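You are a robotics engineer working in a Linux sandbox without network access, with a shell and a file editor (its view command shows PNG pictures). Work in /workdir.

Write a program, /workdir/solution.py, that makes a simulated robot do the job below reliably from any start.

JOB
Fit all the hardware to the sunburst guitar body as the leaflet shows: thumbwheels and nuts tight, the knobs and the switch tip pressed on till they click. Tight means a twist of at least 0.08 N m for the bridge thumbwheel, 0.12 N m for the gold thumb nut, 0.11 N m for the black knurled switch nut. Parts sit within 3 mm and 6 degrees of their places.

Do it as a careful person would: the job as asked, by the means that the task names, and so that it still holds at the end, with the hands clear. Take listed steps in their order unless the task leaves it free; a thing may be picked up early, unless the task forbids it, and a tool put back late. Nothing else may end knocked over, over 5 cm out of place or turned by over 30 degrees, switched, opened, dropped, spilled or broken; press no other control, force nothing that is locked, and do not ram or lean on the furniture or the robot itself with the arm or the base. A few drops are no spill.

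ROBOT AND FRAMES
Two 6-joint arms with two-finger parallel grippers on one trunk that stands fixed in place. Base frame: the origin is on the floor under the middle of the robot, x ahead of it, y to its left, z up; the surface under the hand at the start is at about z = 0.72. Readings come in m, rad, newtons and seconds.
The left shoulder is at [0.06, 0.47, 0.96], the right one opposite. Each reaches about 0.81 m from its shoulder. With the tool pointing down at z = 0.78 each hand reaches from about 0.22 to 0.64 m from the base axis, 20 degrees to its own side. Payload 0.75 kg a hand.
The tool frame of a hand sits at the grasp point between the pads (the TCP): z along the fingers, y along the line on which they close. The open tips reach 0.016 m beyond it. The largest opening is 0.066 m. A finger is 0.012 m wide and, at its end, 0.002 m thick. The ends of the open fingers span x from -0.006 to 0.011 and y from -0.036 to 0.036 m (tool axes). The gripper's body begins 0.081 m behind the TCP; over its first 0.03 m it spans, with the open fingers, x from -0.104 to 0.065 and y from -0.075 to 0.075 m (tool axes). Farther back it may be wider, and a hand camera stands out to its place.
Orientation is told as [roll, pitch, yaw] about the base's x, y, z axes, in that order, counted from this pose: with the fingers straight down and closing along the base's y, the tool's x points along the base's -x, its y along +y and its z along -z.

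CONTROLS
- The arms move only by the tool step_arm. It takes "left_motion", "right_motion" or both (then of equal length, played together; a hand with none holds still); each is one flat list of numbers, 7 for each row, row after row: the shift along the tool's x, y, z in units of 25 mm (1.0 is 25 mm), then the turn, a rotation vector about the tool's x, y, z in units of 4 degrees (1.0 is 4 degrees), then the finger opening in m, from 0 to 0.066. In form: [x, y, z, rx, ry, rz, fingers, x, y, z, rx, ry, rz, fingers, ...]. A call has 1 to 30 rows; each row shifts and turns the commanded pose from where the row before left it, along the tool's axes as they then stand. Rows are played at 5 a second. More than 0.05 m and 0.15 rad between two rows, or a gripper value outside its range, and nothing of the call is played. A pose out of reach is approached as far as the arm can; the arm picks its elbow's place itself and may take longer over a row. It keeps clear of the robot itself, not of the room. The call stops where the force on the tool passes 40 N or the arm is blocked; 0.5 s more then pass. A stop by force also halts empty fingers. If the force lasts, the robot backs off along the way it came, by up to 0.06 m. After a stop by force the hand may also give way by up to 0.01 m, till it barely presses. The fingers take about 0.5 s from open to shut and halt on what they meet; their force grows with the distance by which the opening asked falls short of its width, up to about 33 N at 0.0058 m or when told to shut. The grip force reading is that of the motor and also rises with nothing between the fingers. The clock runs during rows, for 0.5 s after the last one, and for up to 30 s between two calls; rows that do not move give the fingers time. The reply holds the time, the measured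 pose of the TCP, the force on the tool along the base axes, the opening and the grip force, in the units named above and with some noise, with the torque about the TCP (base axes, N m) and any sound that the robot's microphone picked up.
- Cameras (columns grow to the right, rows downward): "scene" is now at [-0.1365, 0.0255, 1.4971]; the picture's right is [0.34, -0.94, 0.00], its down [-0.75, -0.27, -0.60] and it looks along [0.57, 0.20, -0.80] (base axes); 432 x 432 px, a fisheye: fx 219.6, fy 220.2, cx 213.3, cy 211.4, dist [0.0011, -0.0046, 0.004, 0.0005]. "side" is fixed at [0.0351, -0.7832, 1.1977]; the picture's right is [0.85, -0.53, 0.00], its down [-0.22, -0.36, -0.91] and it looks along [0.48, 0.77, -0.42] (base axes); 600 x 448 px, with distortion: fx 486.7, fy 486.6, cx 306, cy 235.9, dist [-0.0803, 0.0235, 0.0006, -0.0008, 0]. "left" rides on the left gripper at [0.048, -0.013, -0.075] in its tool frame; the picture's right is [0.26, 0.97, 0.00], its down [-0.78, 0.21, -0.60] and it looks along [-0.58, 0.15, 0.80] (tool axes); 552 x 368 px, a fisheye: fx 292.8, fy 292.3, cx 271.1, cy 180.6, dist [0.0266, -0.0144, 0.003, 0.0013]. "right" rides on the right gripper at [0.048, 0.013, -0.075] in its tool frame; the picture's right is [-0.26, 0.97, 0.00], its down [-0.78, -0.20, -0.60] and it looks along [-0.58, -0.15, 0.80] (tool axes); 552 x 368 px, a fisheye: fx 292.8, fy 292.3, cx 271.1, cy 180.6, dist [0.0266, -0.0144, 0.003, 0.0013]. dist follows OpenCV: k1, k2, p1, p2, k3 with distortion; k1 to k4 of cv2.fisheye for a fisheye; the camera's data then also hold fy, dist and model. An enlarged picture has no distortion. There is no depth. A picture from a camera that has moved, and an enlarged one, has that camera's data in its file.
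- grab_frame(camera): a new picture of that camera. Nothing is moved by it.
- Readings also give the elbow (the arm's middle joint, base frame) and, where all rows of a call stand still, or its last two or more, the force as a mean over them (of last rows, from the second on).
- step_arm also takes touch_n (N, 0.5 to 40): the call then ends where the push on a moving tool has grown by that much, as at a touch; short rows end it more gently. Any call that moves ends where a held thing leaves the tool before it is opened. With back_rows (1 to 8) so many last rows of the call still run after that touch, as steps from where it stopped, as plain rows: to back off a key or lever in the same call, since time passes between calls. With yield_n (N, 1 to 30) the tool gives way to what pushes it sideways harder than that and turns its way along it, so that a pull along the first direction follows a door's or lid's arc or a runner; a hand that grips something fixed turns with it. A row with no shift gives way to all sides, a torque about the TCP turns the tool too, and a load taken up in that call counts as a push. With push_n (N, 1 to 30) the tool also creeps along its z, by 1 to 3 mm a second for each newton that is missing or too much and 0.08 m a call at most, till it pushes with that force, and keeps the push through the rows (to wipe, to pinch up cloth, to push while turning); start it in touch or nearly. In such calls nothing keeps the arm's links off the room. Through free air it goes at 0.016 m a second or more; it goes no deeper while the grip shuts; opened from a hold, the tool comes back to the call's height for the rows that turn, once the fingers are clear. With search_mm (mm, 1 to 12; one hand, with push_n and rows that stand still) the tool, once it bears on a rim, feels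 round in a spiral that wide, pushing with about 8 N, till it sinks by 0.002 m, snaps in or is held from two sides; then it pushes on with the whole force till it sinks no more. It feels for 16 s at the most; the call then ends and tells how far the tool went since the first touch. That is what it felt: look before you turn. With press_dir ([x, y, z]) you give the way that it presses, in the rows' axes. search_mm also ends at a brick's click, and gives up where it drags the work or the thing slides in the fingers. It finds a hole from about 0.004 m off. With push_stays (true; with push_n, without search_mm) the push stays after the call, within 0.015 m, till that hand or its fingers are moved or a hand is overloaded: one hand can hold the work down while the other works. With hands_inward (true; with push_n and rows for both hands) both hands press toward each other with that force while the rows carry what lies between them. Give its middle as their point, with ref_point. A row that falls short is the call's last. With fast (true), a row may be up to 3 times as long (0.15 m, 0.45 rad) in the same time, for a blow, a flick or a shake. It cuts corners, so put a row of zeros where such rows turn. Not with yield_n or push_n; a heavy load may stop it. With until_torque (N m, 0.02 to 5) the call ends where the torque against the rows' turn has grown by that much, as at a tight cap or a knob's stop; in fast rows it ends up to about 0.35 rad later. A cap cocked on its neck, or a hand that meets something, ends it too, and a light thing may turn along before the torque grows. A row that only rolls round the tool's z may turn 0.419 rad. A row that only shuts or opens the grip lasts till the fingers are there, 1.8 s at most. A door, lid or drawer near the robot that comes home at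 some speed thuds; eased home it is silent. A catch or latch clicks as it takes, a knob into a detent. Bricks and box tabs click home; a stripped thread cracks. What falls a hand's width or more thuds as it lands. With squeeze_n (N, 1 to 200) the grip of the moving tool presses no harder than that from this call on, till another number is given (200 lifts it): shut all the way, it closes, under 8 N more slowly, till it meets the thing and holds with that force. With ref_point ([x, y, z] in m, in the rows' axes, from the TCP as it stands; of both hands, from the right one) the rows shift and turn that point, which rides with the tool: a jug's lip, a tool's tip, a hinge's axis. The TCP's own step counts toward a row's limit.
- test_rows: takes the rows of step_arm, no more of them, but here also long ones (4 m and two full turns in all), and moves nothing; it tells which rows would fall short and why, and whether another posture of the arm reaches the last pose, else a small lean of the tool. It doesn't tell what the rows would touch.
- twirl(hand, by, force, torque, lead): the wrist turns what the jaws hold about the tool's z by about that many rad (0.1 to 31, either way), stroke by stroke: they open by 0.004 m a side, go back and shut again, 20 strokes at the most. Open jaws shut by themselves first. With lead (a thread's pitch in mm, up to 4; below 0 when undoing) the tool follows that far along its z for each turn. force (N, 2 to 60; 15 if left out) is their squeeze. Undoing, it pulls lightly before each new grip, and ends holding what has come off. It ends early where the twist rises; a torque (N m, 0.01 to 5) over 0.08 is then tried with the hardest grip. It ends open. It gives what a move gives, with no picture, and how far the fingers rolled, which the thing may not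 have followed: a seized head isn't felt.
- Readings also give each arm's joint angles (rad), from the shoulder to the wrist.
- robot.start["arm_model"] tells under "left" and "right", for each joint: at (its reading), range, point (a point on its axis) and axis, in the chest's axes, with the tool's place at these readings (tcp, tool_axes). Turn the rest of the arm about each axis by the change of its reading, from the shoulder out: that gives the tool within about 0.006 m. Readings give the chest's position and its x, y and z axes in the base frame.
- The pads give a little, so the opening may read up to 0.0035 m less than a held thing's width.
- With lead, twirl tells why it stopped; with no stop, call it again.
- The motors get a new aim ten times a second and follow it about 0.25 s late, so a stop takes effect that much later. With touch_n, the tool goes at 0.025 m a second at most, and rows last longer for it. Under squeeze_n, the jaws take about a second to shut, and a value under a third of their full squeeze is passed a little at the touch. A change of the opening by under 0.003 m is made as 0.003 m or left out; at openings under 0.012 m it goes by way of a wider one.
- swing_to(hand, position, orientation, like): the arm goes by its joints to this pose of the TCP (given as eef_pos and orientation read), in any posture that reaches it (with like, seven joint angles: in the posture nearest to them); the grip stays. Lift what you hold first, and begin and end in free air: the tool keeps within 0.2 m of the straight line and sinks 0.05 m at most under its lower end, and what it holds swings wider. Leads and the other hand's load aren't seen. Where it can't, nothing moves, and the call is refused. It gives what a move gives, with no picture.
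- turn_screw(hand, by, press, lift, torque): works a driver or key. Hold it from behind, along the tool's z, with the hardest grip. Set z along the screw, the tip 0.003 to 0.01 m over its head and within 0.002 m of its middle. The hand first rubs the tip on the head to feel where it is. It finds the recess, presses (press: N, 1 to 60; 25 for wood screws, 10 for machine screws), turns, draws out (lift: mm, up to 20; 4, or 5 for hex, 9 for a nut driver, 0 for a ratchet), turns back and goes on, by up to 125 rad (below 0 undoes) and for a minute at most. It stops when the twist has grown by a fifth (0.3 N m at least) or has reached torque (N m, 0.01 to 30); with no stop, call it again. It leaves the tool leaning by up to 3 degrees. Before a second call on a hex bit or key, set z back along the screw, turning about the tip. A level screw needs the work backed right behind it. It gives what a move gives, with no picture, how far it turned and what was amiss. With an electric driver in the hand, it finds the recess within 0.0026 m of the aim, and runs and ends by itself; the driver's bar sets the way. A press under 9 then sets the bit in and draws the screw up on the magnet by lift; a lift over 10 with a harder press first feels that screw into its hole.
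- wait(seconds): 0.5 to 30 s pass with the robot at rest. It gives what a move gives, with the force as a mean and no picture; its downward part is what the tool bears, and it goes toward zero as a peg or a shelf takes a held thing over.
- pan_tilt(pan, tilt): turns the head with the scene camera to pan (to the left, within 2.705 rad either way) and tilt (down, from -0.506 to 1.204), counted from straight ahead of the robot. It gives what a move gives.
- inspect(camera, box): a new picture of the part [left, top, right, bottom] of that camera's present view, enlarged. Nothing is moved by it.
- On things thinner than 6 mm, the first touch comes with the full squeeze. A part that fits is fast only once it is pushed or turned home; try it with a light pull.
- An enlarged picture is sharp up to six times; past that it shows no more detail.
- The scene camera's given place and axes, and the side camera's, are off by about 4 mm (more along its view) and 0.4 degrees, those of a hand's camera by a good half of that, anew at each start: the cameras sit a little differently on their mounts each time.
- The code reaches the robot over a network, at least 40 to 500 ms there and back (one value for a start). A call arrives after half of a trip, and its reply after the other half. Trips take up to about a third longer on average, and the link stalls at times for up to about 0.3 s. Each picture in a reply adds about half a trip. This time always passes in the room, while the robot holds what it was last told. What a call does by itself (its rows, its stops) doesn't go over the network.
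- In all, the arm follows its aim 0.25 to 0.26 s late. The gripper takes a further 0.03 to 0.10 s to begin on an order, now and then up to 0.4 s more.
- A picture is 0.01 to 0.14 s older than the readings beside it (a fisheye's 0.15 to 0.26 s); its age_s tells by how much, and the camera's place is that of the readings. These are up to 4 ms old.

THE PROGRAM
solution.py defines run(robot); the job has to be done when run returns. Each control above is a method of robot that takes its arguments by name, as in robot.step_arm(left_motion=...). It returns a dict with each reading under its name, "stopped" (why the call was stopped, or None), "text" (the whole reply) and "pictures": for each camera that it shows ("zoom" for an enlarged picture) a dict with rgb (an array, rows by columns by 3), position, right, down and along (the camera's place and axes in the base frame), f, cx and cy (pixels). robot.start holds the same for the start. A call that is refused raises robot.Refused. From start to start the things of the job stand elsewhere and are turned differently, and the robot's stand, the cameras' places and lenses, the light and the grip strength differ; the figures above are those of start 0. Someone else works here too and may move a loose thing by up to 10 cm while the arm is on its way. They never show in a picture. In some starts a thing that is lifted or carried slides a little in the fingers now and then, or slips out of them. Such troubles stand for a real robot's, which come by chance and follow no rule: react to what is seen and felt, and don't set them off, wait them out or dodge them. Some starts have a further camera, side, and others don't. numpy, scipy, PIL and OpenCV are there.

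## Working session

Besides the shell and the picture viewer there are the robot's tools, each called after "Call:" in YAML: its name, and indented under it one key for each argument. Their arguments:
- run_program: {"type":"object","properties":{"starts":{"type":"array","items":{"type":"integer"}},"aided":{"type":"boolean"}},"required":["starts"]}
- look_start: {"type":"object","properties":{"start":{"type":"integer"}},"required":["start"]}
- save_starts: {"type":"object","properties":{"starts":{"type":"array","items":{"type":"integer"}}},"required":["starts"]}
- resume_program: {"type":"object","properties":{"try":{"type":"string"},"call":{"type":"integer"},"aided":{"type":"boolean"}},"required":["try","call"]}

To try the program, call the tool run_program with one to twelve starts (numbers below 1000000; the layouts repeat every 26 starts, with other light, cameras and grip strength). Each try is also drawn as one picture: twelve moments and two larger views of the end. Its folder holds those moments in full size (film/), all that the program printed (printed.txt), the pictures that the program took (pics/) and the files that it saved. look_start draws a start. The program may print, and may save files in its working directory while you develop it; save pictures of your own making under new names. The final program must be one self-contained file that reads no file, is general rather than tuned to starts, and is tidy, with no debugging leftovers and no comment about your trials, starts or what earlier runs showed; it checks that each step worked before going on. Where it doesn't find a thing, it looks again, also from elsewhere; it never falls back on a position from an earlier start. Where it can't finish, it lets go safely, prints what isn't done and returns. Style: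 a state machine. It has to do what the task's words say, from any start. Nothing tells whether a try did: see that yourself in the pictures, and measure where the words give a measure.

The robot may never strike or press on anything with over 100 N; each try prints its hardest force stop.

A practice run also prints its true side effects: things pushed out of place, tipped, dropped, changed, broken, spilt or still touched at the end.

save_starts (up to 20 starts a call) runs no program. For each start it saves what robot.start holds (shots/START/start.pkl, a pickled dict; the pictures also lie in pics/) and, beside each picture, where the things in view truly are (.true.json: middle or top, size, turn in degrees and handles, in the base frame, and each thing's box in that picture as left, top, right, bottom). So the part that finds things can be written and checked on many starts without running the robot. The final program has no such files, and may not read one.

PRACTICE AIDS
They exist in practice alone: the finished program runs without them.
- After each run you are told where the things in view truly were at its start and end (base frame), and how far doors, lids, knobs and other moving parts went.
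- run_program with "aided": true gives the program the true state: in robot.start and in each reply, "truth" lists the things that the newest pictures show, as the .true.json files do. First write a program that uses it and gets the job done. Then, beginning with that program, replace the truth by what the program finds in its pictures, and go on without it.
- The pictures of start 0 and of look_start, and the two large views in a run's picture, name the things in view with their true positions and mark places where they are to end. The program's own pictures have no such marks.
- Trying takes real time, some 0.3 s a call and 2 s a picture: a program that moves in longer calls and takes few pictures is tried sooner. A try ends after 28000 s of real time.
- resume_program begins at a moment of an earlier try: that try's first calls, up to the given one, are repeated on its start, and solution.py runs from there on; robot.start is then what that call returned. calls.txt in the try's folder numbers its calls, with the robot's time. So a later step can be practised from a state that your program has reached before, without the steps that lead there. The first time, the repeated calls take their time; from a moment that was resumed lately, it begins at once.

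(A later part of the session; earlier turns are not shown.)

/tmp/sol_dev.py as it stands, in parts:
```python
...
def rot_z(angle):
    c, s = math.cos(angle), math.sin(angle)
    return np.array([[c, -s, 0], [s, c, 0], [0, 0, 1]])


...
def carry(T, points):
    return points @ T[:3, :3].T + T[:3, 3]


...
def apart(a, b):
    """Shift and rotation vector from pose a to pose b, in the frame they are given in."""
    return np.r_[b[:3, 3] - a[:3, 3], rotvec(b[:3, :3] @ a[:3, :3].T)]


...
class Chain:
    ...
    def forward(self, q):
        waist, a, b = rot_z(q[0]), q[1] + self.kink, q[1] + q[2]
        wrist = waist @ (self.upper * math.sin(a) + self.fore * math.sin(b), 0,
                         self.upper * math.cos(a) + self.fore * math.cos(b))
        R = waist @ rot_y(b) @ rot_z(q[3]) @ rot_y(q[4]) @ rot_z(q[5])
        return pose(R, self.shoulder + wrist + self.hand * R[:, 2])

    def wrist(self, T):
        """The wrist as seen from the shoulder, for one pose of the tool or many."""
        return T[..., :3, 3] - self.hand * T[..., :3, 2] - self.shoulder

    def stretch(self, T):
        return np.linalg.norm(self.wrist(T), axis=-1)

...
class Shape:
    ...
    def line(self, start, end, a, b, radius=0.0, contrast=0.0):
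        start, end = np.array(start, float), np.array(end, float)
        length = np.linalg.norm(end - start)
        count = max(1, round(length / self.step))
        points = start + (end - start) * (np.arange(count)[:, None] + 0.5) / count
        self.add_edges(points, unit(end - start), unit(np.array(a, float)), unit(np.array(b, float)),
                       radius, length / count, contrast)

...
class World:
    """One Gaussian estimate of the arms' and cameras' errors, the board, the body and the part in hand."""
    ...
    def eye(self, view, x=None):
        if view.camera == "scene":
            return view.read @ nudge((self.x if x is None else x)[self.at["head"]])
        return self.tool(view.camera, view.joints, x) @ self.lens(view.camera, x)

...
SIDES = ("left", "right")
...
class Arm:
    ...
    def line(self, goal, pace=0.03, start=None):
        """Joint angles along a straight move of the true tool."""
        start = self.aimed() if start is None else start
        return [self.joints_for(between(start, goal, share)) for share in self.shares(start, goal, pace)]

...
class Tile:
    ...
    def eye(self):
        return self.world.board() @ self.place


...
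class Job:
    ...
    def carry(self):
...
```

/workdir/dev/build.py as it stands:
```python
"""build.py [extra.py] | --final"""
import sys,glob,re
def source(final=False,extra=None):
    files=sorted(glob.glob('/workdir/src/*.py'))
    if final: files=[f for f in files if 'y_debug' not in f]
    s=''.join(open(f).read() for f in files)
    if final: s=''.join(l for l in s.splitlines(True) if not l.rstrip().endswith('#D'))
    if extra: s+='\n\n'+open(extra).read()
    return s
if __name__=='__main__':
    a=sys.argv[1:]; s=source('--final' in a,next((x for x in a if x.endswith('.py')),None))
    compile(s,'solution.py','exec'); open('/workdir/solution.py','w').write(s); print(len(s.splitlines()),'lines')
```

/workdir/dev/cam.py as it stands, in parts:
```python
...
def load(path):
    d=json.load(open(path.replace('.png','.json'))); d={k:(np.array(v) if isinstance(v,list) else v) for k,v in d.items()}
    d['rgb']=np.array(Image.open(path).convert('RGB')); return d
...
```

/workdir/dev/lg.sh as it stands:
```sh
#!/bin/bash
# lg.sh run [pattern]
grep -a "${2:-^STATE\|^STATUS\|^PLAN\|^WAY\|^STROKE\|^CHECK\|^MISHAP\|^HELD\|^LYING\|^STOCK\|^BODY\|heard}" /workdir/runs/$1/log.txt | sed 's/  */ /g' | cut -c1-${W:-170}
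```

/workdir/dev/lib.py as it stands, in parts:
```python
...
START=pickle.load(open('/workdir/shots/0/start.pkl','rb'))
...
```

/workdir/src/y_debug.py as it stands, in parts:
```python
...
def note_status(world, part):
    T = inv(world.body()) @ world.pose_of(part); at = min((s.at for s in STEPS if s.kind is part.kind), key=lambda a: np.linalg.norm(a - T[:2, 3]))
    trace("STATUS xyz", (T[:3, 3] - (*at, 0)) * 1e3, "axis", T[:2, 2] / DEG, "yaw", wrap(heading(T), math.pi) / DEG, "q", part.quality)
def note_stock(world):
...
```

Call:
run_program:
  starts: [26,27,28,29,30,61]

```text
start 26: the program ran to its end; ended at 159 s after 114 calls; force stops 0; side effects: none; picture: runs/020_start26/film.png
truly, at the start (base frame, m): cream twin-coil pickup middle [0.59, 0.335, 0.742], turned -90.0 degrees; pickup ring middle [0.583, 0.433, 0.733], turned 25.0 degrees; black twin-coil pickup middle [0.47, 0.321, 0.742], turned -117.0 degrees; pickup ring middle [0.475, 0.418, 0.733], turned -90.0 degrees; narrow copper coil middle [0.335, 0.315, 0.742], turned -53.0 degrees; white coil cover middle [0.357, 0.393, 0.736], turned 47.0 degrees; six-saddle bridge middle [0.489, -0.319, 0.736], turned -84.0 degrees; gold tailpiece middle [0.614, -0.333, 0.735], turned -78.0 degrees; cream switch washer middle [0.385, -0.255, 0.738], turned -90.0 degrees; barrel jack middle [0.433, -0.388, 0.743], turned 87.0 degrees; bridge thumbwheel middle [0.352, -0.321, 0.732], turned 8.0 degrees; gold thumb nut middle [0.289, -0.257, 0.726], turned 31.0 degrees; bridge thumbwheel middle [0.476, -0.245, 0.732], turned -173.0 degrees; gold thumb nut middle [0.499, -0.397, 0.735], turned -109.0 degrees; amber speed knob middle [0.334, -0.271, 0.736], turned 22.0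 degrees; amber speed knob middle [0.29, -0.365, 0.732], turned 153.0 degrees
truly, at the end (base frame, m): cream twin-coil pickup middle [0.59, 0.335, 0.742], turned -90.0 degrees; pickup ring middle [0.583, 0.433, 0.733], turned 25.0 degrees; black twin-coil pickup middle [0.47, 0.321, 0.742], turned -117.0 degrees; pickup ring middle [0.475, 0.418, 0.733], turned -90.0 degrees; narrow copper coil middle [0.335, 0.315, 0.742], turned -53.0 degrees; white coil cover middle [0.357, 0.393, 0.736], turned 47.0 degrees; six-saddle bridge middle [0.489, -0.319, 0.736], turned -84.0 degrees; gold tailpiece middle [0.614, -0.333, 0.735], turned -78.0 degrees; cream switch washer middle [0.385, -0.255, 0.738], turned -90.0 degrees; barrel jack middle [0.433, -0.388, 0.743], turned 87.0 degrees; bridge thumbwheel middle [0.352, -0.321, 0.732], turned 8.0 degrees; gold thumb nut middle [0.289, -0.257, 0.726], turned 31.0 degrees; bridge thumbwheel middle [0.476, -0.245, 0.732], turned -173.0 degrees; gold thumb nut middle [0.499, -0.397, 0.735], turned -109.0 degrees; amber speed knob middle [0.334, -0.271, 0.736], turned 22.0 degrees; amber speed knob middle [0.29, -0.365, 0.732], turned 153.0 degrees

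start 27: the program ran to its end; ended at 165 s after 114 calls; force stops 0; side effects: none; picture: runs/020_start27/film.png
truly, at the start (base frame, m): cream twin-coil pickup middle [0.334, 0.363, 0.742], turned 132.0 degrees; pickup ring middle [0.59, 0.468, 0.733], turned -90.0 degrees; black twin-coil pickup middle [0.475, 0.385, 0.742], turned -90.0 degrees; pickup ring middle [0.384, 0.478, 0.733], turned 179.0 degrees; narrow copper coil middle [0.413, 0.379, 0.742], turned -171.0 degrees; white coil cover middle [0.308, 0.476, 0.736], turned -150.0 degrees; six-saddle bridge middle [0.618, -0.245, 0.736], turned 26.0 degrees; gold tailpiece middle [0.57, -0.315, 0.735], turned -90.0 degrees; cream switch washer middle [0.385, -0.205, 0.738], turned -90.0 degrees; barrel jack middle [0.385, -0.349, 0.743], turned -90.0 degrees; bridge thumbwheel middle [0.546, -0.205, 0.732], turned 104.0 degrees; gold thumb nut middle [0.41, -0.303, 0.735], turned -7.0 degrees; bridge thumbwheel middle [0.422, -0.219, 0.732], turned 31.0 degrees; gold thumb nut middle [0.59, -0.369, 0.735], turned 125.0 degrees; amber speed knob middle [0.476, -0.285, 0.736], turned -155.0 degrees; amber speed knob middle [0.291, -0.269, 0.733], turned 90.0 degrees
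truly, at the end (base frame, m): cream twin-coil pickup middle [0.334, 0.363, 0.742], turned 132.0 degrees; pickup ring middle [0.59, 0.468, 0.733], turned -90.0 degrees; black twin-coil pickup middle [0.475, 0.385, 0.742], turned -90.0 degrees; pickup ring middle [0.384, 0.478, 0.733], turned 179.0 degrees; narrow copper coil middle [0.413, 0.379, 0.742], turned -171.0 degrees; white coil cover middle [0.308, 0.476, 0.736], turned -150.0 degrees; six-saddle bridge middle [0.618, -0.245, 0.736], turned 26.0 degrees; gold tailpiece middle [0.57, -0.315, 0.735], turned -90.0 degrees; cream switch washer middle [0.385, -0.205, 0.738], turned -90.0 degrees; barrel jack middle [0.385, -0.349, 0.743], turned -90.0 degrees; bridge thumbwheel middle [0.546, -0.205, 0.732], turned 104.0 degrees; gold thumb nut middle [0.41, -0.303, 0.735], turned -7.0 degrees; bridge thumbwheel middle [0.422, -0.219, 0.732], turned 31.0 degrees; gold thumb nut middle [0.59, -0.369, 0.735], turned 125.0 degrees; amber speed knob middle [0.476, -0.285, 0.736], turned -155.0 degrees; amber speed knob middle [0.291, -0.269, 0.733], turned 90.0 degrees

start 28: the program ran to its end; ended at 122 s after 114 calls; force stops 0; side effects: none; picture: runs/020_start28/film.png
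truly, at the start (base frame, m): cream twin-coil pickup middle [0.394, 0.211, 0.742], turned -151.0 degrees; pickup ring middle [0.54, 0.318, 0.733], turned -90.0 degrees; black twin-coil pickup middle [0.27, 0.254, 0.742], turned 106.0 degrees; pickup ring middle [0.425, 0.318, 0.733], turned -90.0 degrees; narrow copper coil middle [0.333, 0.256, 0.742], turned -2.0 degrees; white coil cover middle [0.544, 0.225, 0.736], turned 113.0 degrees; six-saddle bridge middle [0.52, -0.39, 0.736], turned -90.0 degrees; gold tailpiece middle [0.52, -0.465, 0.735], turned -90.0 degrees; cream switch washer middle [0.335, -0.355, 0.738], turned -90.0 degrees; barrel jack middle [0.519, -0.528, 0.743], turned -130.0 degrees; bridge thumbwheel middle [0.445, -0.355, 0.732], turned 134.0 degrees; gold thumb nut middle [0.492, -0.422, 0.735], turned -46.0 degrees; bridge thumbwheel middle [0.297, -0.416, 0.732], turned 76.0 degrees; gold thumb nut middle [0.474, -0.513, 0.735], turned -119.0 degrees; amber speed knob middle [0.336, -0.405, 0.736], turned -10.0 degrees; amber speed knob middle [0.23, -0.4, 0.727], turned -10.0 degrees
truly, at the end (base frame, m): cream twin-coil pickup middle [0.394, 0.211, 0.742], turned -151.0 degrees; pickup ring middle [0.54, 0.318, 0.733], turned -90.0 degrees; black twin-coil pickup middle [0.27, 0.254, 0.742], turned 106.0 degrees; pickup ring middle [0.425, 0.318, 0.733], turned -90.0 degrees; narrow copper coil middle [0.333, 0.256, 0.742], turned -2.0 degrees; white coil cover middle [0.544, 0.225, 0.736], turned 113.0 degrees; six-saddle bridge middle [0.52, -0.39, 0.736], turned -90.0 degrees; gold tailpiece middle [0.52, -0.465, 0.735], turned -90.0 degrees; cream switch washer middle [0.335, -0.355, 0.738], turned -90.0 degrees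; barrel jack middle [0.519, -0.528, 0.743], turned -130.0 degrees; bridge thumbwheel middle [0.445, -0.355, 0.732], turned 134.0 degrees; gold thumb nut middle [0.492, -0.422, 0.735], turned -46.0 degrees; bridge thumbwheel middle [0.297, -0.416, 0.732], turned 76.0 degrees; gold thumb nut middle [0.474, -0.513, 0.735], turned -119.0 degrees; amber speed knob middle [0.336, -0.405, 0.736], turned -10.0 degrees; amber speed knob middle [0.23, -0.4, 0.727], turned -10.0 degrees

start 29: the program ran to its end; ended at 123 s after 114 calls; force stops 0; side effects: none; picture: runs/020_start29/film.png
truly, at the start (base frame, m): cream twin-coil pickup middle [0.429, 0.526, 0.742], turned 88.0 degrees; pickup ring middle [0.607, 0.512, 0.733], turned -177.0 degrees; black twin-coil pickup middle [0.505, 0.419, 0.742], turned 50.0 degrees; pickup ring middle [0.525, 0.518, 0.733], turned -90.0 degrees; narrow copper coil middle [0.404, 0.393, 0.742], turned 82.0 degrees; white coil cover middle [0.356, 0.493, 0.736], turned -19.0 degrees; six-saddle bridge middle [0.62, -0.19, 0.736], turned -90.0 degrees; gold tailpiece middle [0.634, -0.271, 0.735], turned -81.0 degrees; cream switch washer middle [0.435, -0.155, 0.738], turned -90.0 degrees; barrel jack middle [0.468, -0.28, 0.743], turned -170.0 degrees; bridge thumbwheel middle [0.611, -0.151, 0.732], turned 114.0 degrees; gold thumb nut middle [0.464, -0.243, 0.735], turned -177.0 degrees; bridge thumbwheel middle [0.585, -0.224, 0.732], turned -160.0 degrees; gold thumb nut middle [0.358, -0.305, 0.735], turned -137.0 degrees; amber speed knob middle [0.385, -0.155, 0.736], turned -90.0 degrees; amber speed knob middle [0.539, -0.174, 0.736], turned -133.0 degrees
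truly, at the end (base frame, m): cream twin-coil pickup middle [0.429, 0.526, 0.742], turned 88.0 degrees; pickup ring middle [0.607, 0.512, 0.733], turned -177.0 degrees; black twin-coil pickup middle [0.505, 0.419, 0.742], turned 50.0 degrees; pickup ring middle [0.525, 0.518, 0.733], turned -90.0 degrees; narrow copper coil middle [0.404, 0.393, 0.742], turned 82.0 degrees; white coil cover middle [0.356, 0.493, 0.736], turned -19.0 degrees; six-saddle bridge middle [0.62, -0.19, 0.736], turned -90.0 degrees; gold tailpiece middle [0.634, -0.271, 0.735], turned -81.0 degrees; cream switch washer middle [0.435, -0.155, 0.738], turned -90.0 degrees; barrel jack middle [0.468, -0.28, 0.743], turned -170.0 degrees; bridge thumbwheel middle [0.611, -0.151, 0.732], turned 114.0 degrees; gold thumb nut middle [0.464, -0.243, 0.735], turned -177.0 degrees; bridge thumbwheel middle [0.585, -0.224, 0.732], turned -160.0 degrees; gold thumb nut middle [0.358, -0.305, 0.735], turned -137.0 degrees; amber speed knob middle [0.385, -0.155, 0.736], turned -90.0 degrees; amber speed knob middle [0.539, -0.174, 0.736], turned -133.0 degrees

start 30: the program ran to its end; ended at 121 s after 114 calls; force stops 0; side effects: none; picture: runs/020_start30/film.png
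truly, at the start (base frame, m): cream twin-coil pickup middle [0.687, 0.208, 0.742], turned 76.0 degrees; pickup ring middle [0.69, 0.318, 0.733], turned -90.0 degrees; black twin-coil pickup middle [0.534, 0.24, 0.742], turned 3.0 degrees; pickup ring middle [0.575, 0.318, 0.733], turned -90.0 degrees; narrow copper coil middle [0.461, 0.211, 0.742], turned 92.0 degrees; white coil cover middle [0.445, 0.334, 0.736], turned -113.0 degrees; six-saddle bridge middle [0.623, -0.367, 0.736], turned -94.0 degrees; gold tailpiece middle [0.67, -0.465, 0.735], turned -90.0 degrees; cream switch washer middle [0.485, -0.355, 0.738], turned -90.0 degrees; barrel jack middle [0.664, -0.521, 0.743], turned 175.0 degrees; bridge thumbwheel middle [0.638, -0.429, 0.732], turned -29.0 degrees; gold thumb nut middle [0.452, -0.415, 0.735], turned 13.0 degrees; bridge thumbwheel middle [0.696, -0.363, 0.732], turned -122.0 degrees; gold thumb nut middle [0.578, -0.493, 0.735], turned -92.0 degrees; amber speed knob middle [0.392, -0.354, 0.732], turned 68.0 degrees; amber speed knob middle [0.457, -0.456, 0.736], turned -29.0 degrees
truly, at the end (base frame, m): cream twin-coil pickup middle [0.687, 0.208, 0.742], turned 76.0 degrees; pickup ring middle [0.69, 0.318, 0.733], turned -90.0 degrees; black twin-coil pickup middle [0.534, 0.24, 0.742], turned 3.0 degrees; pickup ring middle [0.575, 0.318, 0.733], turned -90.0 degrees; narrow copper coil middle [0.461, 0.211, 0.742], turned 92.0 degrees; white coil cover middle [0.445, 0.334, 0.736], turned -113.0 degrees; six-saddle bridge middle [0.623, -0.367, 0.736], turned -94.0 degrees; gold tailpiece middle [0.67, -0.465, 0.735], turned -90.0 degrees; cream switch washer middle [0.485, -0.355, 0.738], turned -90.0 degrees;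 barrel jack middle [0.664, -0.521, 0.743], turned 175.0 degrees; bridge thumbwheel middle [0.638, -0.429, 0.732], turned -29.0 degrees; gold thumb nut middle [0.452, -0.415, 0.735], turned 13.0 degrees; bridge thumbwheel middle [0.696, -0.363, 0.732], turned -122.0 degrees; gold thumb nut middle [0.578, -0.493, 0.735], turned -92.0 degrees; amber speed knob middle [0.392, -0.354, 0.732], turned 68.0 degrees; amber speed knob middle [0.457, -0.456, 0.736], turned -29.0 degrees

start 61: the program ran to its end; ended at 167 s after 114 calls; force stops 0; side effects: none; picture: runs/020_start61/film.png
truly, at the start (base frame, m): cream twin-coil pickup middle [0.677, 0.264, 0.742], turned 146.0 degrees; pickup ring middle [0.69, 0.368, 0.733], turned -90.0 degrees; black twin-coil pickup middle [0.521, 0.263, 0.742], turned 156.0 degrees; pickup ring middle [0.534, 0.385, 0.733], turned 60.0 degrees; narrow copper coil middle [0.432, 0.252, 0.742], turned 95.0 degrees; white coil cover middle [0.419, 0.368, 0.736], turned -179.0 degrees; six-saddle bridge middle [0.67, -0.34, 0.736], turned -90.0 degrees; gold tailpiece middle [0.699, -0.397, 0.735], turned 126.0 degrees; cream switch washer middle [0.485, -0.305, 0.738], turned -90.0 degrees; barrel jack middle [0.585, -0.448, 0.743], turned -70.0 degrees; bridge thumbwheel middle [0.715, -0.298, 0.732], turned -97.0 degrees; gold thumb nut middle [0.424, -0.319, 0.735], turned -9.0 degrees; bridge thumbwheel middle [0.636, -0.3, 0.732], turned 24.0 degrees; gold thumb nut middle [0.665, -0.479, 0.735], turned -18.0 degrees; amber speed knob middle [0.496, -0.373, 0.736], turned 70.0 degrees; amber speed knob middle [0.439, -0.375, 0.736], turned 162.0 degrees
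truly, at the end (base frame, m): cream twin-coil pickup middle [0.677, 0.264, 0.742], turned 146.0 degrees; pickup ring middle [0.69, 0.368, 0.733], turned -90.0 degrees; black twin-coil pickup middle [0.521, 0.263, 0.742], turned 156.0 degrees; pickup ring middle [0.534, 0.385, 0.733], turned 60.0 degrees; narrow copper coil middle [0.432, 0.252, 0.742], turned 95.0 degrees; white coil cover middle [0.419, 0.368, 0.736], turned -179.0 degrees; six-saddle bridge middle [0.67, -0.34, 0.736], turned -90.0 degrees; gold tailpiece middle [0.699, -0.397, 0.735], turned 126.0 degrees; cream switch washer middle [0.485, -0.305, 0.738], turned -90.0 degrees; barrel jack middle [0.585, -0.448, 0.743], turned -70.0 degrees; bridge thumbwheel middle [0.715, -0.298, 0.732], turned -97.0 degrees; gold thumb nut middle [0.424, -0.319, 0.735], turned -9.0 degrees; bridge thumbwheel middle [0.636, -0.3, 0.732], turned 24.0 degrees; gold thumb nut middle [0.665, -0.479, 0.735], turned -18.0 degrees; amber speed knob middle [0.496, -0.373, 0.736], turned 70.0 degrees; amber speed knob middle [0.439, -0.375, 0.736], turned 162.0 degrees
```

```bash
cd /workdir; cat > dev/j1.py <<'EOF'
import pickle,numpy as np,cv2
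np.set_printoptions(precision=1,suppress=True,linewidth=220,sign=' ')
S=(26,27,28,29,30,61); W,H=250,135; im=np.full((H*6,W*6,3),255,np.uint8)
for r,s in enumerate(S):
    L=pickle.load(open(f'/workdir/runs/020_start{s}/data.pkl','rb')); cmd=np.array([l['cmd'] for l in L]); q=np.array([l['q'] for l in L])
    for j in range(6):
        for k,col in ((0,(0,0,220)),(1,(200,60,0))):
            lag=(cmd[:,k,j]-q[:,k,j])*1e3; sc=2.6 if j in(1,2) else 6
            pts=np.c_[j*W+np.arange(len(lag))*2.2+3, r*H+H/2-lag*sc].astype(np.int32); cv2.polylines(im,[pts],False,col,1,cv2.LINE_AA)
        cv2.line(im,(j*W,r*H+H//2),(j*W+W,r*H+H//2),(180,180,180)); cv2.rectangle(im,(j*W,r*H),(j*W+W,r*H+H),(0,0,0)); cv2.putText(im,f'{s} j{j}',(j*W+3,r*H+12),0,.4,(0,0,0))
cv2.imwrite('/tmp/m1.png',im)
L=pickle.load(open('/workdir/runs/020_start61/data.pkl','rb')); cmd=np.array([l['cmd'] for l in L]); q=np.array([l['q'] for l in L])
for j in (0,1,2,4):
    print(j,'dq',np.diff(q[:51,0,j])*1e3)
EOF
python3 dev/j1.py
```

```text
0 dq [ 0.3  0.2 -0.3  1.5 -0.3  2.8  0.1  0.2 -1.   0.4  0.5  1.1  1.9  0.   2.3  0.4  3.2  3.   1.2 -1.2  1.   0.8  0.2  0.4  1.   0.1  0.4 -0.1  0.   0.1 -0.8 -0.5 -0.3 -3.6 -0.4  1.1 -2.7 -0.   0.2 -3.2  0.1 -2.  -2.4
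 -2.2 -1.6 -0.1 -0.2 -2.4  0.3 -0.7]
1 dq [ 3.6  0.3 -0.1 -0.4 -0.2  0.1 -0.4  0.1 -0.3 -0.5 -0.4 -1.3 -1.1 -0.6 -1.1 -3.1 -3.  -1.  -4.7 -0.1 -3.2 -0.4 -1.8 -3.8 -0.9 -0.4 -0.3 -0.3 -0.2  0.   0.1  0.2 -0.   1.1  0.3  1.3  4.1  0.4  0.1  2.2  2.5  4.4  1.7
  1.9  2.6  0.4 -0.7  0.1  3.5  0.2]
2 dq [-4.2 -0.4 -0.3  0.5  0.6  0.7  0.5  2.2  4.2  0.7  0.2  1.4 -1.   0.9  2.   0.1  5.4  0.9  3.2  0.1  0.7  0.6  2.1  1.   0.9  0.5  0.8  0.3 -0.1 -0.5 -0.6 -2.3 -0.4 -2.3 -0.8 -2.7 -5.3 -1.   1.2 -0.1 -1.4 -0.7 -2.4
 -1.  -4.8 -0.5  1.   0.3 -1.2 -1. ]
4 dq [ 0.6  0.2  0.4 -0.1  2.5 -0.7 -0.1  1.8 -0.9 -0.2  0.2 -0.1  8.1 -0.3 -0.8  1.  -0.4  1.1 -0.4  4.   2.5  0.9 -0.3  1.8  0.1 -0.1 -0.5 -0.1  0.3  0.4  0.4  0.2 -0.6 -0.8  0.5 -0.7  1.2  0.6 -4.3 -1.1 -1.1 -1.7  0.6
 -3.  -5.9  0.1 -2.3 -0.4 -1.3  0.6]
```

View /tmp/m1.png

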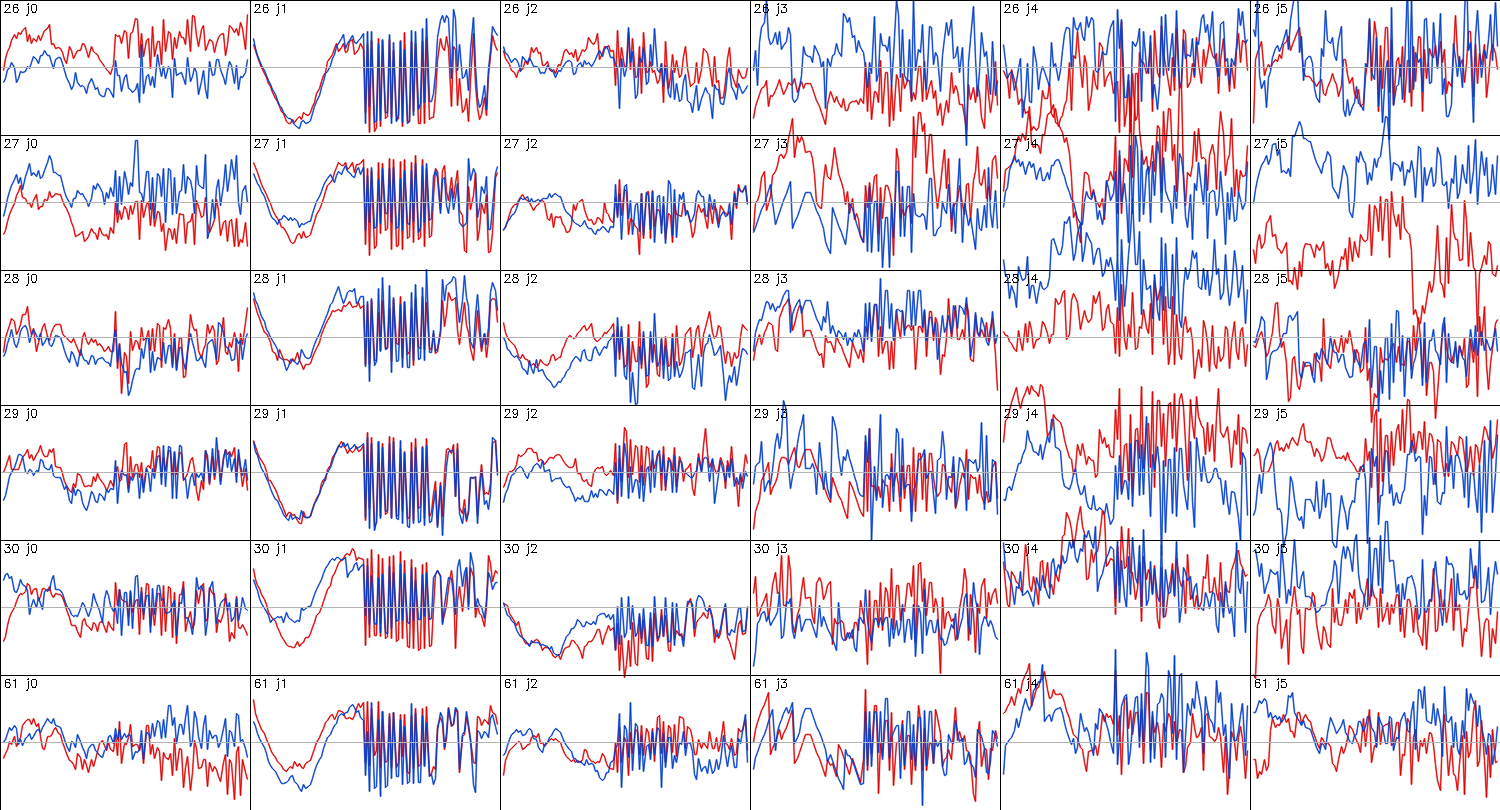

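```bash
cd /workdir; cat > dev/j2.py <<'EOF'
import pickle,numpy as np
np.set_printoptions(precision=1,suppress=True,linewidth=220,sign=' ',floatmode='fixed')
S=(26,27,28,29,30,61); sc={}; still=[]
for s in S:
    L=pickle.load(open(f'/workdir/runs/020_start{s}/data.pkl','rb')); cmd=np.array([l['cmd'] for l in L]); q=np.array([l['q'] for l in L]); tag=np.array([l['tag'] for l in L])
    for k in (0,1):
        lag=(cmd[:,k]-q[:,k])*1e3; d=np.r_[np.zeros((1,6)),np.diff(cmd[:,k],axis=0)]; dq=np.r_[np.zeros((1,6)),np.diff(q[:,k],axis=0)]*1e3
        rev=np.array([t.startswith('rev') for t in tag]); sg=np.sign(d)
        mid=lag[rev].mean(0); band=((lag-mid)*sg)[rev].mean(0); res=(lag-mid)*sg-band
        a,b=q[0,k,1]+np.arctan2(.05955,.3),q[0,k,1]+q[0,k,2]
        slow=(np.median(lag[18:25],0)-np.median(lag[44:51],0))/2*np.sign(d[5])
        print(s,k,'reach %.2f fore %.2f'%(.306*np.sin(a)+.3*np.sin(b),np.sin(b)),'band',band,'slow',slow,'mid',mid,'sd',res[rev].std(0))
        for t in set(tag[rev]): sc.setdefault(t,[]).append(res[tag==t])
        still.append(dq[tag=='still']*np.r_[sg[np.flatnonzero(tag=='still')[0]-1][None].repeat(2,0),sg[np.flatnonzero(tag=='still')[2:]-1]])
for t in sorted(sc): r=np.vstack(sc[t]); print(t,'mean',r.mean(0),'sd',r.std(0))
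still=np.array(still); print('still 1st',still[:,0].mean(0),still[:,0].std(0)); print('still 2nd',still[:,1].mean(0),still[:,1].std(0))
for i in range(2,8): print('still after rev',i,still[:,i].mean(0),still[:,i].std(0))
EOF
python3 dev/j2.py
```

```text
26 0 reach 0.51 fore 0.93 band [  1.8  15.7   5.8   2.6   3.7   4.1] slow [  2.6  13.2   3.7   1.4   2.0   4.1] mid [ 4.2 -5.5  1.5 -4.1 -1.0  0.1] sd [ 1.5  1.9  4.6  1.7  4.0  2.3]
26 1 reach 0.48 fore 0.87 band [  1.4  15.4   5.5   2.1   4.1   1.7] slow [ 3.2 15.9  4.2 -4.0  1.2  5.7] mid [-1.9 -3.0 -0.9  2.1  1.6  0.3] sd [ 1.8  3.1  6.1  4.2  3.7  6.3]
27 0 reach 0.52 fore 0.93 band [  1.5  15.5   5.2   3.1   4.1   1.3] slow [ 3.0 14.1  0.4  6.5  5.7 -2.2] mid [-3.0 -0.1 -5.5  3.1  8.6 -7.6] sd [ 1.7  2.3  4.9  5.6  4.4  6.9]
27 1 reach 0.34 fore 0.79 band [  2.6  10.4   7.7   3.8   4.6   1.0] slow [ 1.8  9.7  5.8  1.1  2.3  2.3] mid [ 2.1  2.1 -4.1 -2.9  2.2  5.8] sd [ 2.0  1.9  2.7  2.6  3.0  2.9]
28 0 reach 0.33 fore 0.77 band [  2.2  10.0   6.7   2.3   3.5   1.8] slow [ 1.8 10.6  5.8  2.4  1.0 -1.1] mid [-1.5  3.5 -5.0  0.6  2.5 -4.2] sd [ 2.3  2.3  2.7  2.3  2.7  3.4]
28 1 reach 0.46 fore 0.89 band [  1.3  13.8   7.3   2.7   4.4   3.9] slow [  1.5  12.5   6.6   2.5   0.9   0.1] mid [-4.0  4.2 -7.7  3.6 10.6 -3.8] sd [ 2.1  3.7  5.9  1.6  3.9  2.6]
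29 0 reach 0.52 fore 0.95 band [  1.6  14.4   6.3   3.1   4.8   3.3] slow [  2.8  12.9   2.9   3.7   2.2   2.5] mid [ 1.0 -2.4  2.8 -1.6  6.0  4.4] sd [ 1.4  1.9  3.6  2.6  3.0  2.4]
29 1 reach 0.49 fore 0.89 band [  2.2  14.9   6.5   2.8   4.8   1.9] slow [ 1.9 13.5  3.8  3.2  5.9 -3.1] mid [-0.7 -4.3 -1.3 -0.1 -1.1 -2.1] sd [ 1.9  1.8  3.3  3.9  3.0  4.3]
30 0 reach 0.52 fore 0.91 band [  2.6  16.2   6.2   3.5   2.7   1.0] slow [ 2.9 16.4  3.8  1.2  2.2 -0.5] mid [ -0.2   2.8 -11.6   0.5   5.0  -1.0] sd [ 1.7  2.0  4.5  2.7  3.3  3.0]
30 1 reach 0.33 fore 0.75 band [ 2.2  9.9  6.8  2.0  4.0  1.3] slow [ 1.3 10.3  6.2  0.4  1.5 -0.4] mid [ 0.1  3.8 -5.6 -3.1  5.2  4.5] sd [ 1.7  1.9  2.2  1.8  2.1  4.2]
61 0 reach 0.34 fore 0.79 band [  1.6  10.8   6.4   3.5   2.7   0.7] slow [  0.7  11.3   4.3   2.0   2.3   1.4] mid [-1.3  1.8 -0.2 -1.0  2.1  0.3] sd [ 1.9  1.9  2.6  2.3  2.1  3.0]
61 1 reach 0.47 fore 0.90 band [  1.2  12.9   6.8   4.0   4.0   0.4] slow [  2.1  14.3   6.7   4.4   0.8   1.1] mid [ 1.3 -2.7 -2.4  0.3  3.9  3.6] sd [ 1.7  3.0  4.9  2.2  4.2  2.5]
rev1_0 mean [-0.5  0.7  1.1  0.4  0.3  0.3] sd [ 1.9  2.8  5.0  2.8  3.9  3.8]
rev1_2 mean [-0.4 -0.5 -0.1 -0.2 -0.2  0.9] sd [ 2.3  2.4  5.2  2.7  4.2  3.7]
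rev3_0 mean [ 0.1  0.2  0.5  0.1 -0.2 -0.1] sd [ 1.6  1.8  3.3  3.1  2.9  3.5]
rev3_1 mean [ 0.1 -0.2 -0.5 -0.6 -0.3  0.2] sd [ 1.2  2.3  3.9  2.5  3.0  3.2]
rev8_0 mean [ 0.2  0.0  0.1  0.7 -0.1 -1.4] sd [ 1.9  2.0  3.4  3.3  3.4  4.7]
rev8_1 mean [ 0.4 -0.2 -1.1 -0.4  0.5  0.2] sd [ 1.6  2.6  3.7  3.4  2.5  4.1]
still 1st [ 0.2  0.2  1.1  0.0 -0.6  0.1] [ 0.3  0.5  1.2  0.1  1.3  0.4]
still 2nd [ 0.0  0.6 -0.1 -0.0  0.6  0.0] [ 0.1  0.4  0.7  0.0  0.8  0.1]
still after rev 2 [ 0.2  1.1  1.7  1.5  0.5 -0.1] [ 0.5  1.0  1.9  3.2  1.7  2.4]
still after rev 3 [-0.0  0.4  0.5  0.1  0.4 -0.2] [ 0.3  0.4  0.6  0.3  0.8  0.6]
still after rev 4 [-0.1  0.7  0.4  1.1  1.2 -0.5] [ 0.5  0.8  0.9  1.0  2.4  1.1]
still after rev 5 [ 0.4  0.2  0.3 -0.6  0.7  1.7] [ 0.5  0.5  1.1  1.9  1.8  5.0]
still after rev 6 [ 0.2  0.7  0.8  0.3  0.6  0.0] [ 0.5  0.7  1.2  0.8  1.4  1.5]
still after rev 7 [ 0.1  0.5  1.1 -0.1  0.0  0.2] [ 0.2  0.5  0.7  0.3  1.1  0.7]
```

```bash
cd /workdir; cat > dev/j3.py <<'EOF'
from lib import *
np.set_printoptions(precision=2,suppress=True,linewidth=220,sign=' ',floatmode='fixed')
S=(26,27,28,29,30,61); w=World(START); R=[];T=[];ST=[]
for s in S:
    L=pickle.load(open(f'/workdir/runs/020_start{s}/data.pkl','rb')); cmd=np.array([l['cmd'] for l in L]); q=np.array([l['q'] for l in L]); tag=np.array([l['tag'] for l in L])
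    for k in (0,1):
        ch=w.chain[SIDES[k]]; B=rot_z(q[0,k,0]); BB=np.kron(np.eye(2),B.T)
        e=np.array([BB@apart(ch.forward(a),ch.forward(b)) for a,b in zip(cmd[:,k],q[:,k])])*1e3
        rev=np.flatnonzero([t.startswith('rev') for t in tag]); r=e[rev].copy(); r[::2]-=r[::2].mean(0); r[1::2]-=r[1::2].mean(0); R.append(r); T=tag[rev]
        ST.append(np.r_[np.diff(e[15:25],axis=0),np.diff(e[42:51],axis=0)])
R=np.array(R); ST=np.array(ST)
print('radial tangential vertical, rotations; sd',R.std((0,1)))
for lag in (1,2,3,4,6): print('autocorr',lag,(R[:,lag:]*R[:,:-lag]).mean((0,1))/R.var((0,1)))
print(np.corrcoef(R.reshape(-1,6).T))
for t in sorted(set(T)):
    i=np.flatnonzero(T==t); i=i[i>0]; print(t,'step sd',(R[:,i]-R[:,i-1]).std((0,1)))
print('stair step sd',ST.std((0,1)),'lag1',(ST[:,1:]*ST[:,:-1]).mean((0,1))/ST.var((0,1)))
print('by arm',R.std(1)[:,:3].T)
EOF
cd dev; python3 j3.py
```

```text
radial tangential vertical, rotations; sd [ 0.79  0.73  0.67  1.96  2.41  2.30]
autocorr 1 [ 0.24  0.17  0.13 -0.08 -0.16 -0.03]
autocorr 2 [ 0.18  0.25  0.07  0.02 -0.02  0.29]
autocorr 3 [ 0.03  0.10  0.11  0.02 -0.10 -0.03]
autocorr 4 [-0.01  0.14  0.10 -0.11 -0.06  0.20]
autocorr 6 [-0.16  0.07 -0.16  0.01 -0.13  0.07]
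[[ 1.00 -0.03  0.40  0.06 -0.36 -0.04]
 [-0.03  1.00 -0.03  0.06  0.03  0.04]
 [ 0.40 -0.03  1.00  0.02 -0.46 -0.12]
 [ 0.06  0.06  0.02  1.00  0.04 -0.23]
 [-0.36  0.03 -0.46  0.04  1.00  0.03]
 [-0.04  0.04 -0.12 -0.23  0.03  1.00]]
rev1_0 step sd [ 1.08  1.11  0.86  2.51  4.85  2.98]
rev1_2 step sd [ 0.96  1.02  0.84  3.28  3.11  3.56]
rev3_0 step sd [ 0.86  0.94  0.75  2.89  2.96  2.37]
rev3_1 step sd [ 1.05  0.79  0.98  2.55  3.55  2.61]
rev8_0 step sd [ 0.69  0.82  0.77  2.77  3.61  4.61]
rev8_1 step sd [ 1.05  1.01  0.98  3.20  3.86  3.13]
stair step sd [ 0.62  0.53  0.75  1.97  3.33  2.12] lag1 [-0.23 -0.22 -0.32 -0.17 -0.23 -0.23]
by arm [[ 0.82  1.11  0.60  0.40  0.69  1.13  0.71  0.65  0.98  0.67  0.72  0.65]
 [ 0.74  0.82  0.68  0.53  0.64  0.88  0.65  0.90  0.98  0.48  0.69  0.68]
 [ 0.92  0.68  0.66  0.41  0.71  0.74  0.60  0.38  1.18  0.44  0.43  0.37]]
```

```bash
cd /workdir; W=120 dev/lg.sh 019_start35 "^PLAN\|^HELD\|^WAY" | head -8; grep -a "^STATUS" runs/019_start35/log.txt | sed 's/  */ /g; s/STATUS xyz //; s/ yaw.*//; s/axis//' | sed -n '5,30p' | paste - - ; grep -a "picture\|INSERT" runs/019_start35/log.txt | grep -a -A8 "STATE INSERT" | sed -n '1,9p' | cut -c1-60
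```

```text
PLAN switch tip right from board [-186. -362.1 -4. ] lean 89.3 cost 0.0024 16.5 tilt 90 exact False skew 0 gap 29 arc 0
HELD 16.3 [ 0.3 0.1 -1.2 -8.3 -0. -17.7] 0.627
WAY board 0.579 13.9 [-109.8 -370.6 5. ]
PLAN switch tip right from board [-109.8 -370.6 5. ] lean 90 cost 3.05 10.9 tilt 48 exact True skew 0 gap 22 arc 0
HELD 8.6 [ -0.6 -0.9 2.2 36.7 -10.2 -40.5] 0.508
WAY goal 7.36 0 [ 86.2 -90.9 14. ]
HELD 8.6 [ 0.1 0.6 -0.8 -17.9 -41.3 15. ] 0.697
WAY goal 6.5 0 [ 86.2 -90.9 14. ]
[ 1.9 1.1 29.3]  [-0.3 -0.4]	[ 0.1 0. 21.6]  [-0.4 -0.3]
[-1. -1.2 23.2]  [-0.3 0.1]	[ 2.9 1.5 24.3]  [-4.1 -5.4]
[-0.1 -1.9 24.3]  [0.2 0.3]	[ 2.2 2.2 23.7]  [0.1 0.2]
[ 0.7 1.4 24. ]  [0.4 0.4]	[ 1.3 0.2 23.8]  [-0.3 -0.2]
[-1.3 -0.6 25.1]  [0.5 0.3]	[ 1.9 0.2 23.7]  [-0.3 -0. ]
[ 0.3 -1.2 23.7]  [0.3 0.4]	[ 1.4 1.6 23.6]  [-0.3 -0.2]
[-0. 1.1 51. ]  [0.6 0.2]	[-0.8 2.2 47.8]  [-0.6 -0.4]
[-0.8 -2. 26.5]  [0.7 0.4]	[ 0.7 0.4 27.7]  [ 0. -0.2]
[ 0.2 0.1 21.6]  [0. 0.1]	[-0. -0.2 23.3]  [0.1 0.2]
[ 1.1 0.9 23.7]  [-0.3 -0.2]	[-0. -0.8 24.6]  [0.2 0.1]
[ 0.9 1.2 24. ]  [-0.3 -0.3]	[ 0.2 -0.2 24. ]  [ 0. -0.2]
[ 0.9 1.2 23.8]  [-0.3 -0.1]	[-0.9 0.4 23.3]  [0.3 0.2]
[ 1.6 0.7 23.5]  [-0.4 -0.3]	[ 0.4 0.1 26.9]  [-0.3 -0.2]
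STATE INSERT switch tip tries 2 real 545 cpu 35.1 pic 47
picture 48 right 293 
picture 49 right 673 
picture 50 right 761 
picture 51 right 739 
picture 52 right 881 
picture 53 right 888 
picture 54 right 814 
picture 55 right 900 
```

```bash
cd /workdir; cat > dev/j4.py <<'EOF'
from lib import *
from scipy.optimize import minimize
np.set_printoptions(precision=2,suppress=True,linewidth=220,sign=' ',floatmode='fixed')
S=(26,27,28,29,30,61); w=World(START); D=[]
for s in S:
    L=pickle.load(open(f'/workdir/runs/020_start{s}/data.pkl','rb')); cmd=np.array([l['cmd'] for l in L]); q=np.array([l['q'] for l in L]); tag=np.array([l['tag'] for l in L])
    for k in (0,1):
        ch=w.chain[SIDES[k]]; T=ch.forward(q[0,k]); B=rot_z(q[0,k,0]).T
        J=np.array([B@(carry(ch.forward(q[0,k]+e*1e-4),np.array([0,0,.012]))-carry(T,np.array([0,0,.012])))/1e-4 for e in np.eye(6)]).T
        D.append((cmd[:,k]*1e3,q[:,k]*1e3,J,np.hypot(*ch.wrist(T)[:2]),ch.stretch(T)))
def errs(p,old=False):
    out=[]
    for cmd,q,J,reach,st in D:
        band=np.array([p[0],p[1]*reach,p[2],p[3],p[4],p[5]]); soft=np.array([p[6],p[7],p[8],p[6],p[6],p[6]]); gain=p[9]
        if old: band=np.array([2.3,2+21*st,10-11*st,2.2,2.4,2.2])
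        mid=cmd[0]-q[0]-band*np.sign(cmd[0]-cmd[1]); E=[]
        for i in range(1,len(q)):
            drift=q[i-1]+soft*np.clip(cmd[i]-cmd[i-1],-2*band,2*band)
            pred=np.clip(drift,cmd[i]-mid-band,cmd[i]-mid+band); e=q[i]-pred; E.append(J@e)
            lag=cmd[i]-q[i]-mid; sl=np.sign(pred-drift); 
            inn=np.where(sl!=0,lag-sl*band,lag-np.clip(lag,-band,band))
            mid=mid+max(gain,1/(i+1))*inn
        out.append(E)
    return np.array(out)
def rep(n,p,old=False):
    E=errs(p,old); print(n,np.array(p),'\n   stair',np.sqrt((E[:,3:50]**2).mean((0,1))),'rev',np.sqrt((E[:,52:81]**2).mean((0,1))),'rand',np.sqrt((E[:,82:]**2).mean((0,1))),'max',abs(E[:,52:]).max((0,1)))
rep('old',[0]*9+[.8],True)
p0=[2,30,6.3,3,4,2,0,0,0,.35]; rep('new',p0)
r=minimize(lambda p:(errs(p)**2).mean(),[2,30,6.3,3,4,2,.1,.1,.1,.35],method='Nelder-Mead',options=dict(maxfev=500)); rep('fit',r.x)
EOF
cd dev; time python3 j4.py
```

```text
old [ 0.00  0.00  0.00  0.00  0.00  0.00  0.00  0.00  0.00  0.80] 
   stair [ 0.59  0.50  0.64] rev [ 1.60  0.90  2.05] rand [ 0.97  0.73  1.16] max [ 4.45  2.73  7.19]
new [  2.00  30.00   6.30   3.00   4.00   2.00   0.00   0.00   0.00   0.35] 
   stair [ 0.62  0.52  0.64] rev [ 0.85  0.77  0.77] rand [ 0.85  0.67  0.85] max [ 3.30  2.58  2.79]
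fit [  2.31  29.94   6.46   2.62   3.54   3.16   0.12   0.01   0.12   0.27] 
   stair [ 0.61  0.51  0.63] rev [ 0.86  0.78  0.75] rand [ 0.83  0.63  0.84] max [ 2.91  2.73  2.98]
real	0m13.985s
user	0m13.851s
sys	0m0.060s
```

```bash
cd /workdir; for d in runs/01[4-9]_*; do [ -f $d/log.txt ] && awk -v d=${d#runs/} '/^STATE CARRY/{n++; k=$3" "$4} /^MISHAP/ && /left the/ {s=s" ["$2" "k" #"n"]"} END{if(s!=""||n>5) print d, "carries", n, s}' $d/log.txt; done | sed 's/ tries//g'; W=150 dev/lg.sh 019_start32 "^MISHAP\|^STATE\|^CHECK\|^WAY\|heard" | grep -a -A8 -B4 "left the tool" | head -24
```

```text
018_start13 carries 16 
018_start2 carries 11  [SCREW switch nut #2]
018_start7 carries 13  [SCREW thumb nut #4]
019_start28 carries 8 
019_start29 carries 8 
019_start30 carries 6 
019_start32 carries 3  [INSERT switch nut #2]
019_start33 carries 8  [CARRY tailpiece #1] [PICK tailpiece #1]
019_start35 carries 12 
019_start36 carries 7 
019_start38 carries 7 
019_start39 carries 9  [INSERT washer #2]
019_start56 carries 23 
019_start61 carries 5  [SCREW thumbwheel #2] [INSERT thumbwheel #3]
STATE PICK switch nut tries 1 real 580 cpu 50.7 pic 47
STATE CARRY switch nut tries 1 real 627 cpu 51.2 pic 51
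WAY goal 17 0 [ 86.2 -90.9 7.4]
STATE INSERT switch nut tries 1 real 631 cpu 51.4 pic 52
MISHAP INSERT stopped in row 6 (right hand): the held thing left the tool; the commanded pose is now the measured one
STATE RECOVER switch nut tries 2 real 670 cpu 51.7 pic 55
STATE SEARCH switch nut tries 3 real 675 cpu 51.7 pic 55
STATE GIVE_UP switch nut tries 3 real 1741 cpu 280 pic 145
STATE NEXT switch nut tries 0 real 1751 cpu 280 pic 145
STATE PLAN switch tip tries 0 real 1751 cpu 280 pic 145
STATE PICK switch tip tries 1 real 1787 cpu 286 pic 149
STATE CARRY switch tip tries 1 real 1827 cpu 287 pic 154
WAY board 1.06 13.7 [ -81.5 -366. 5. ]
```

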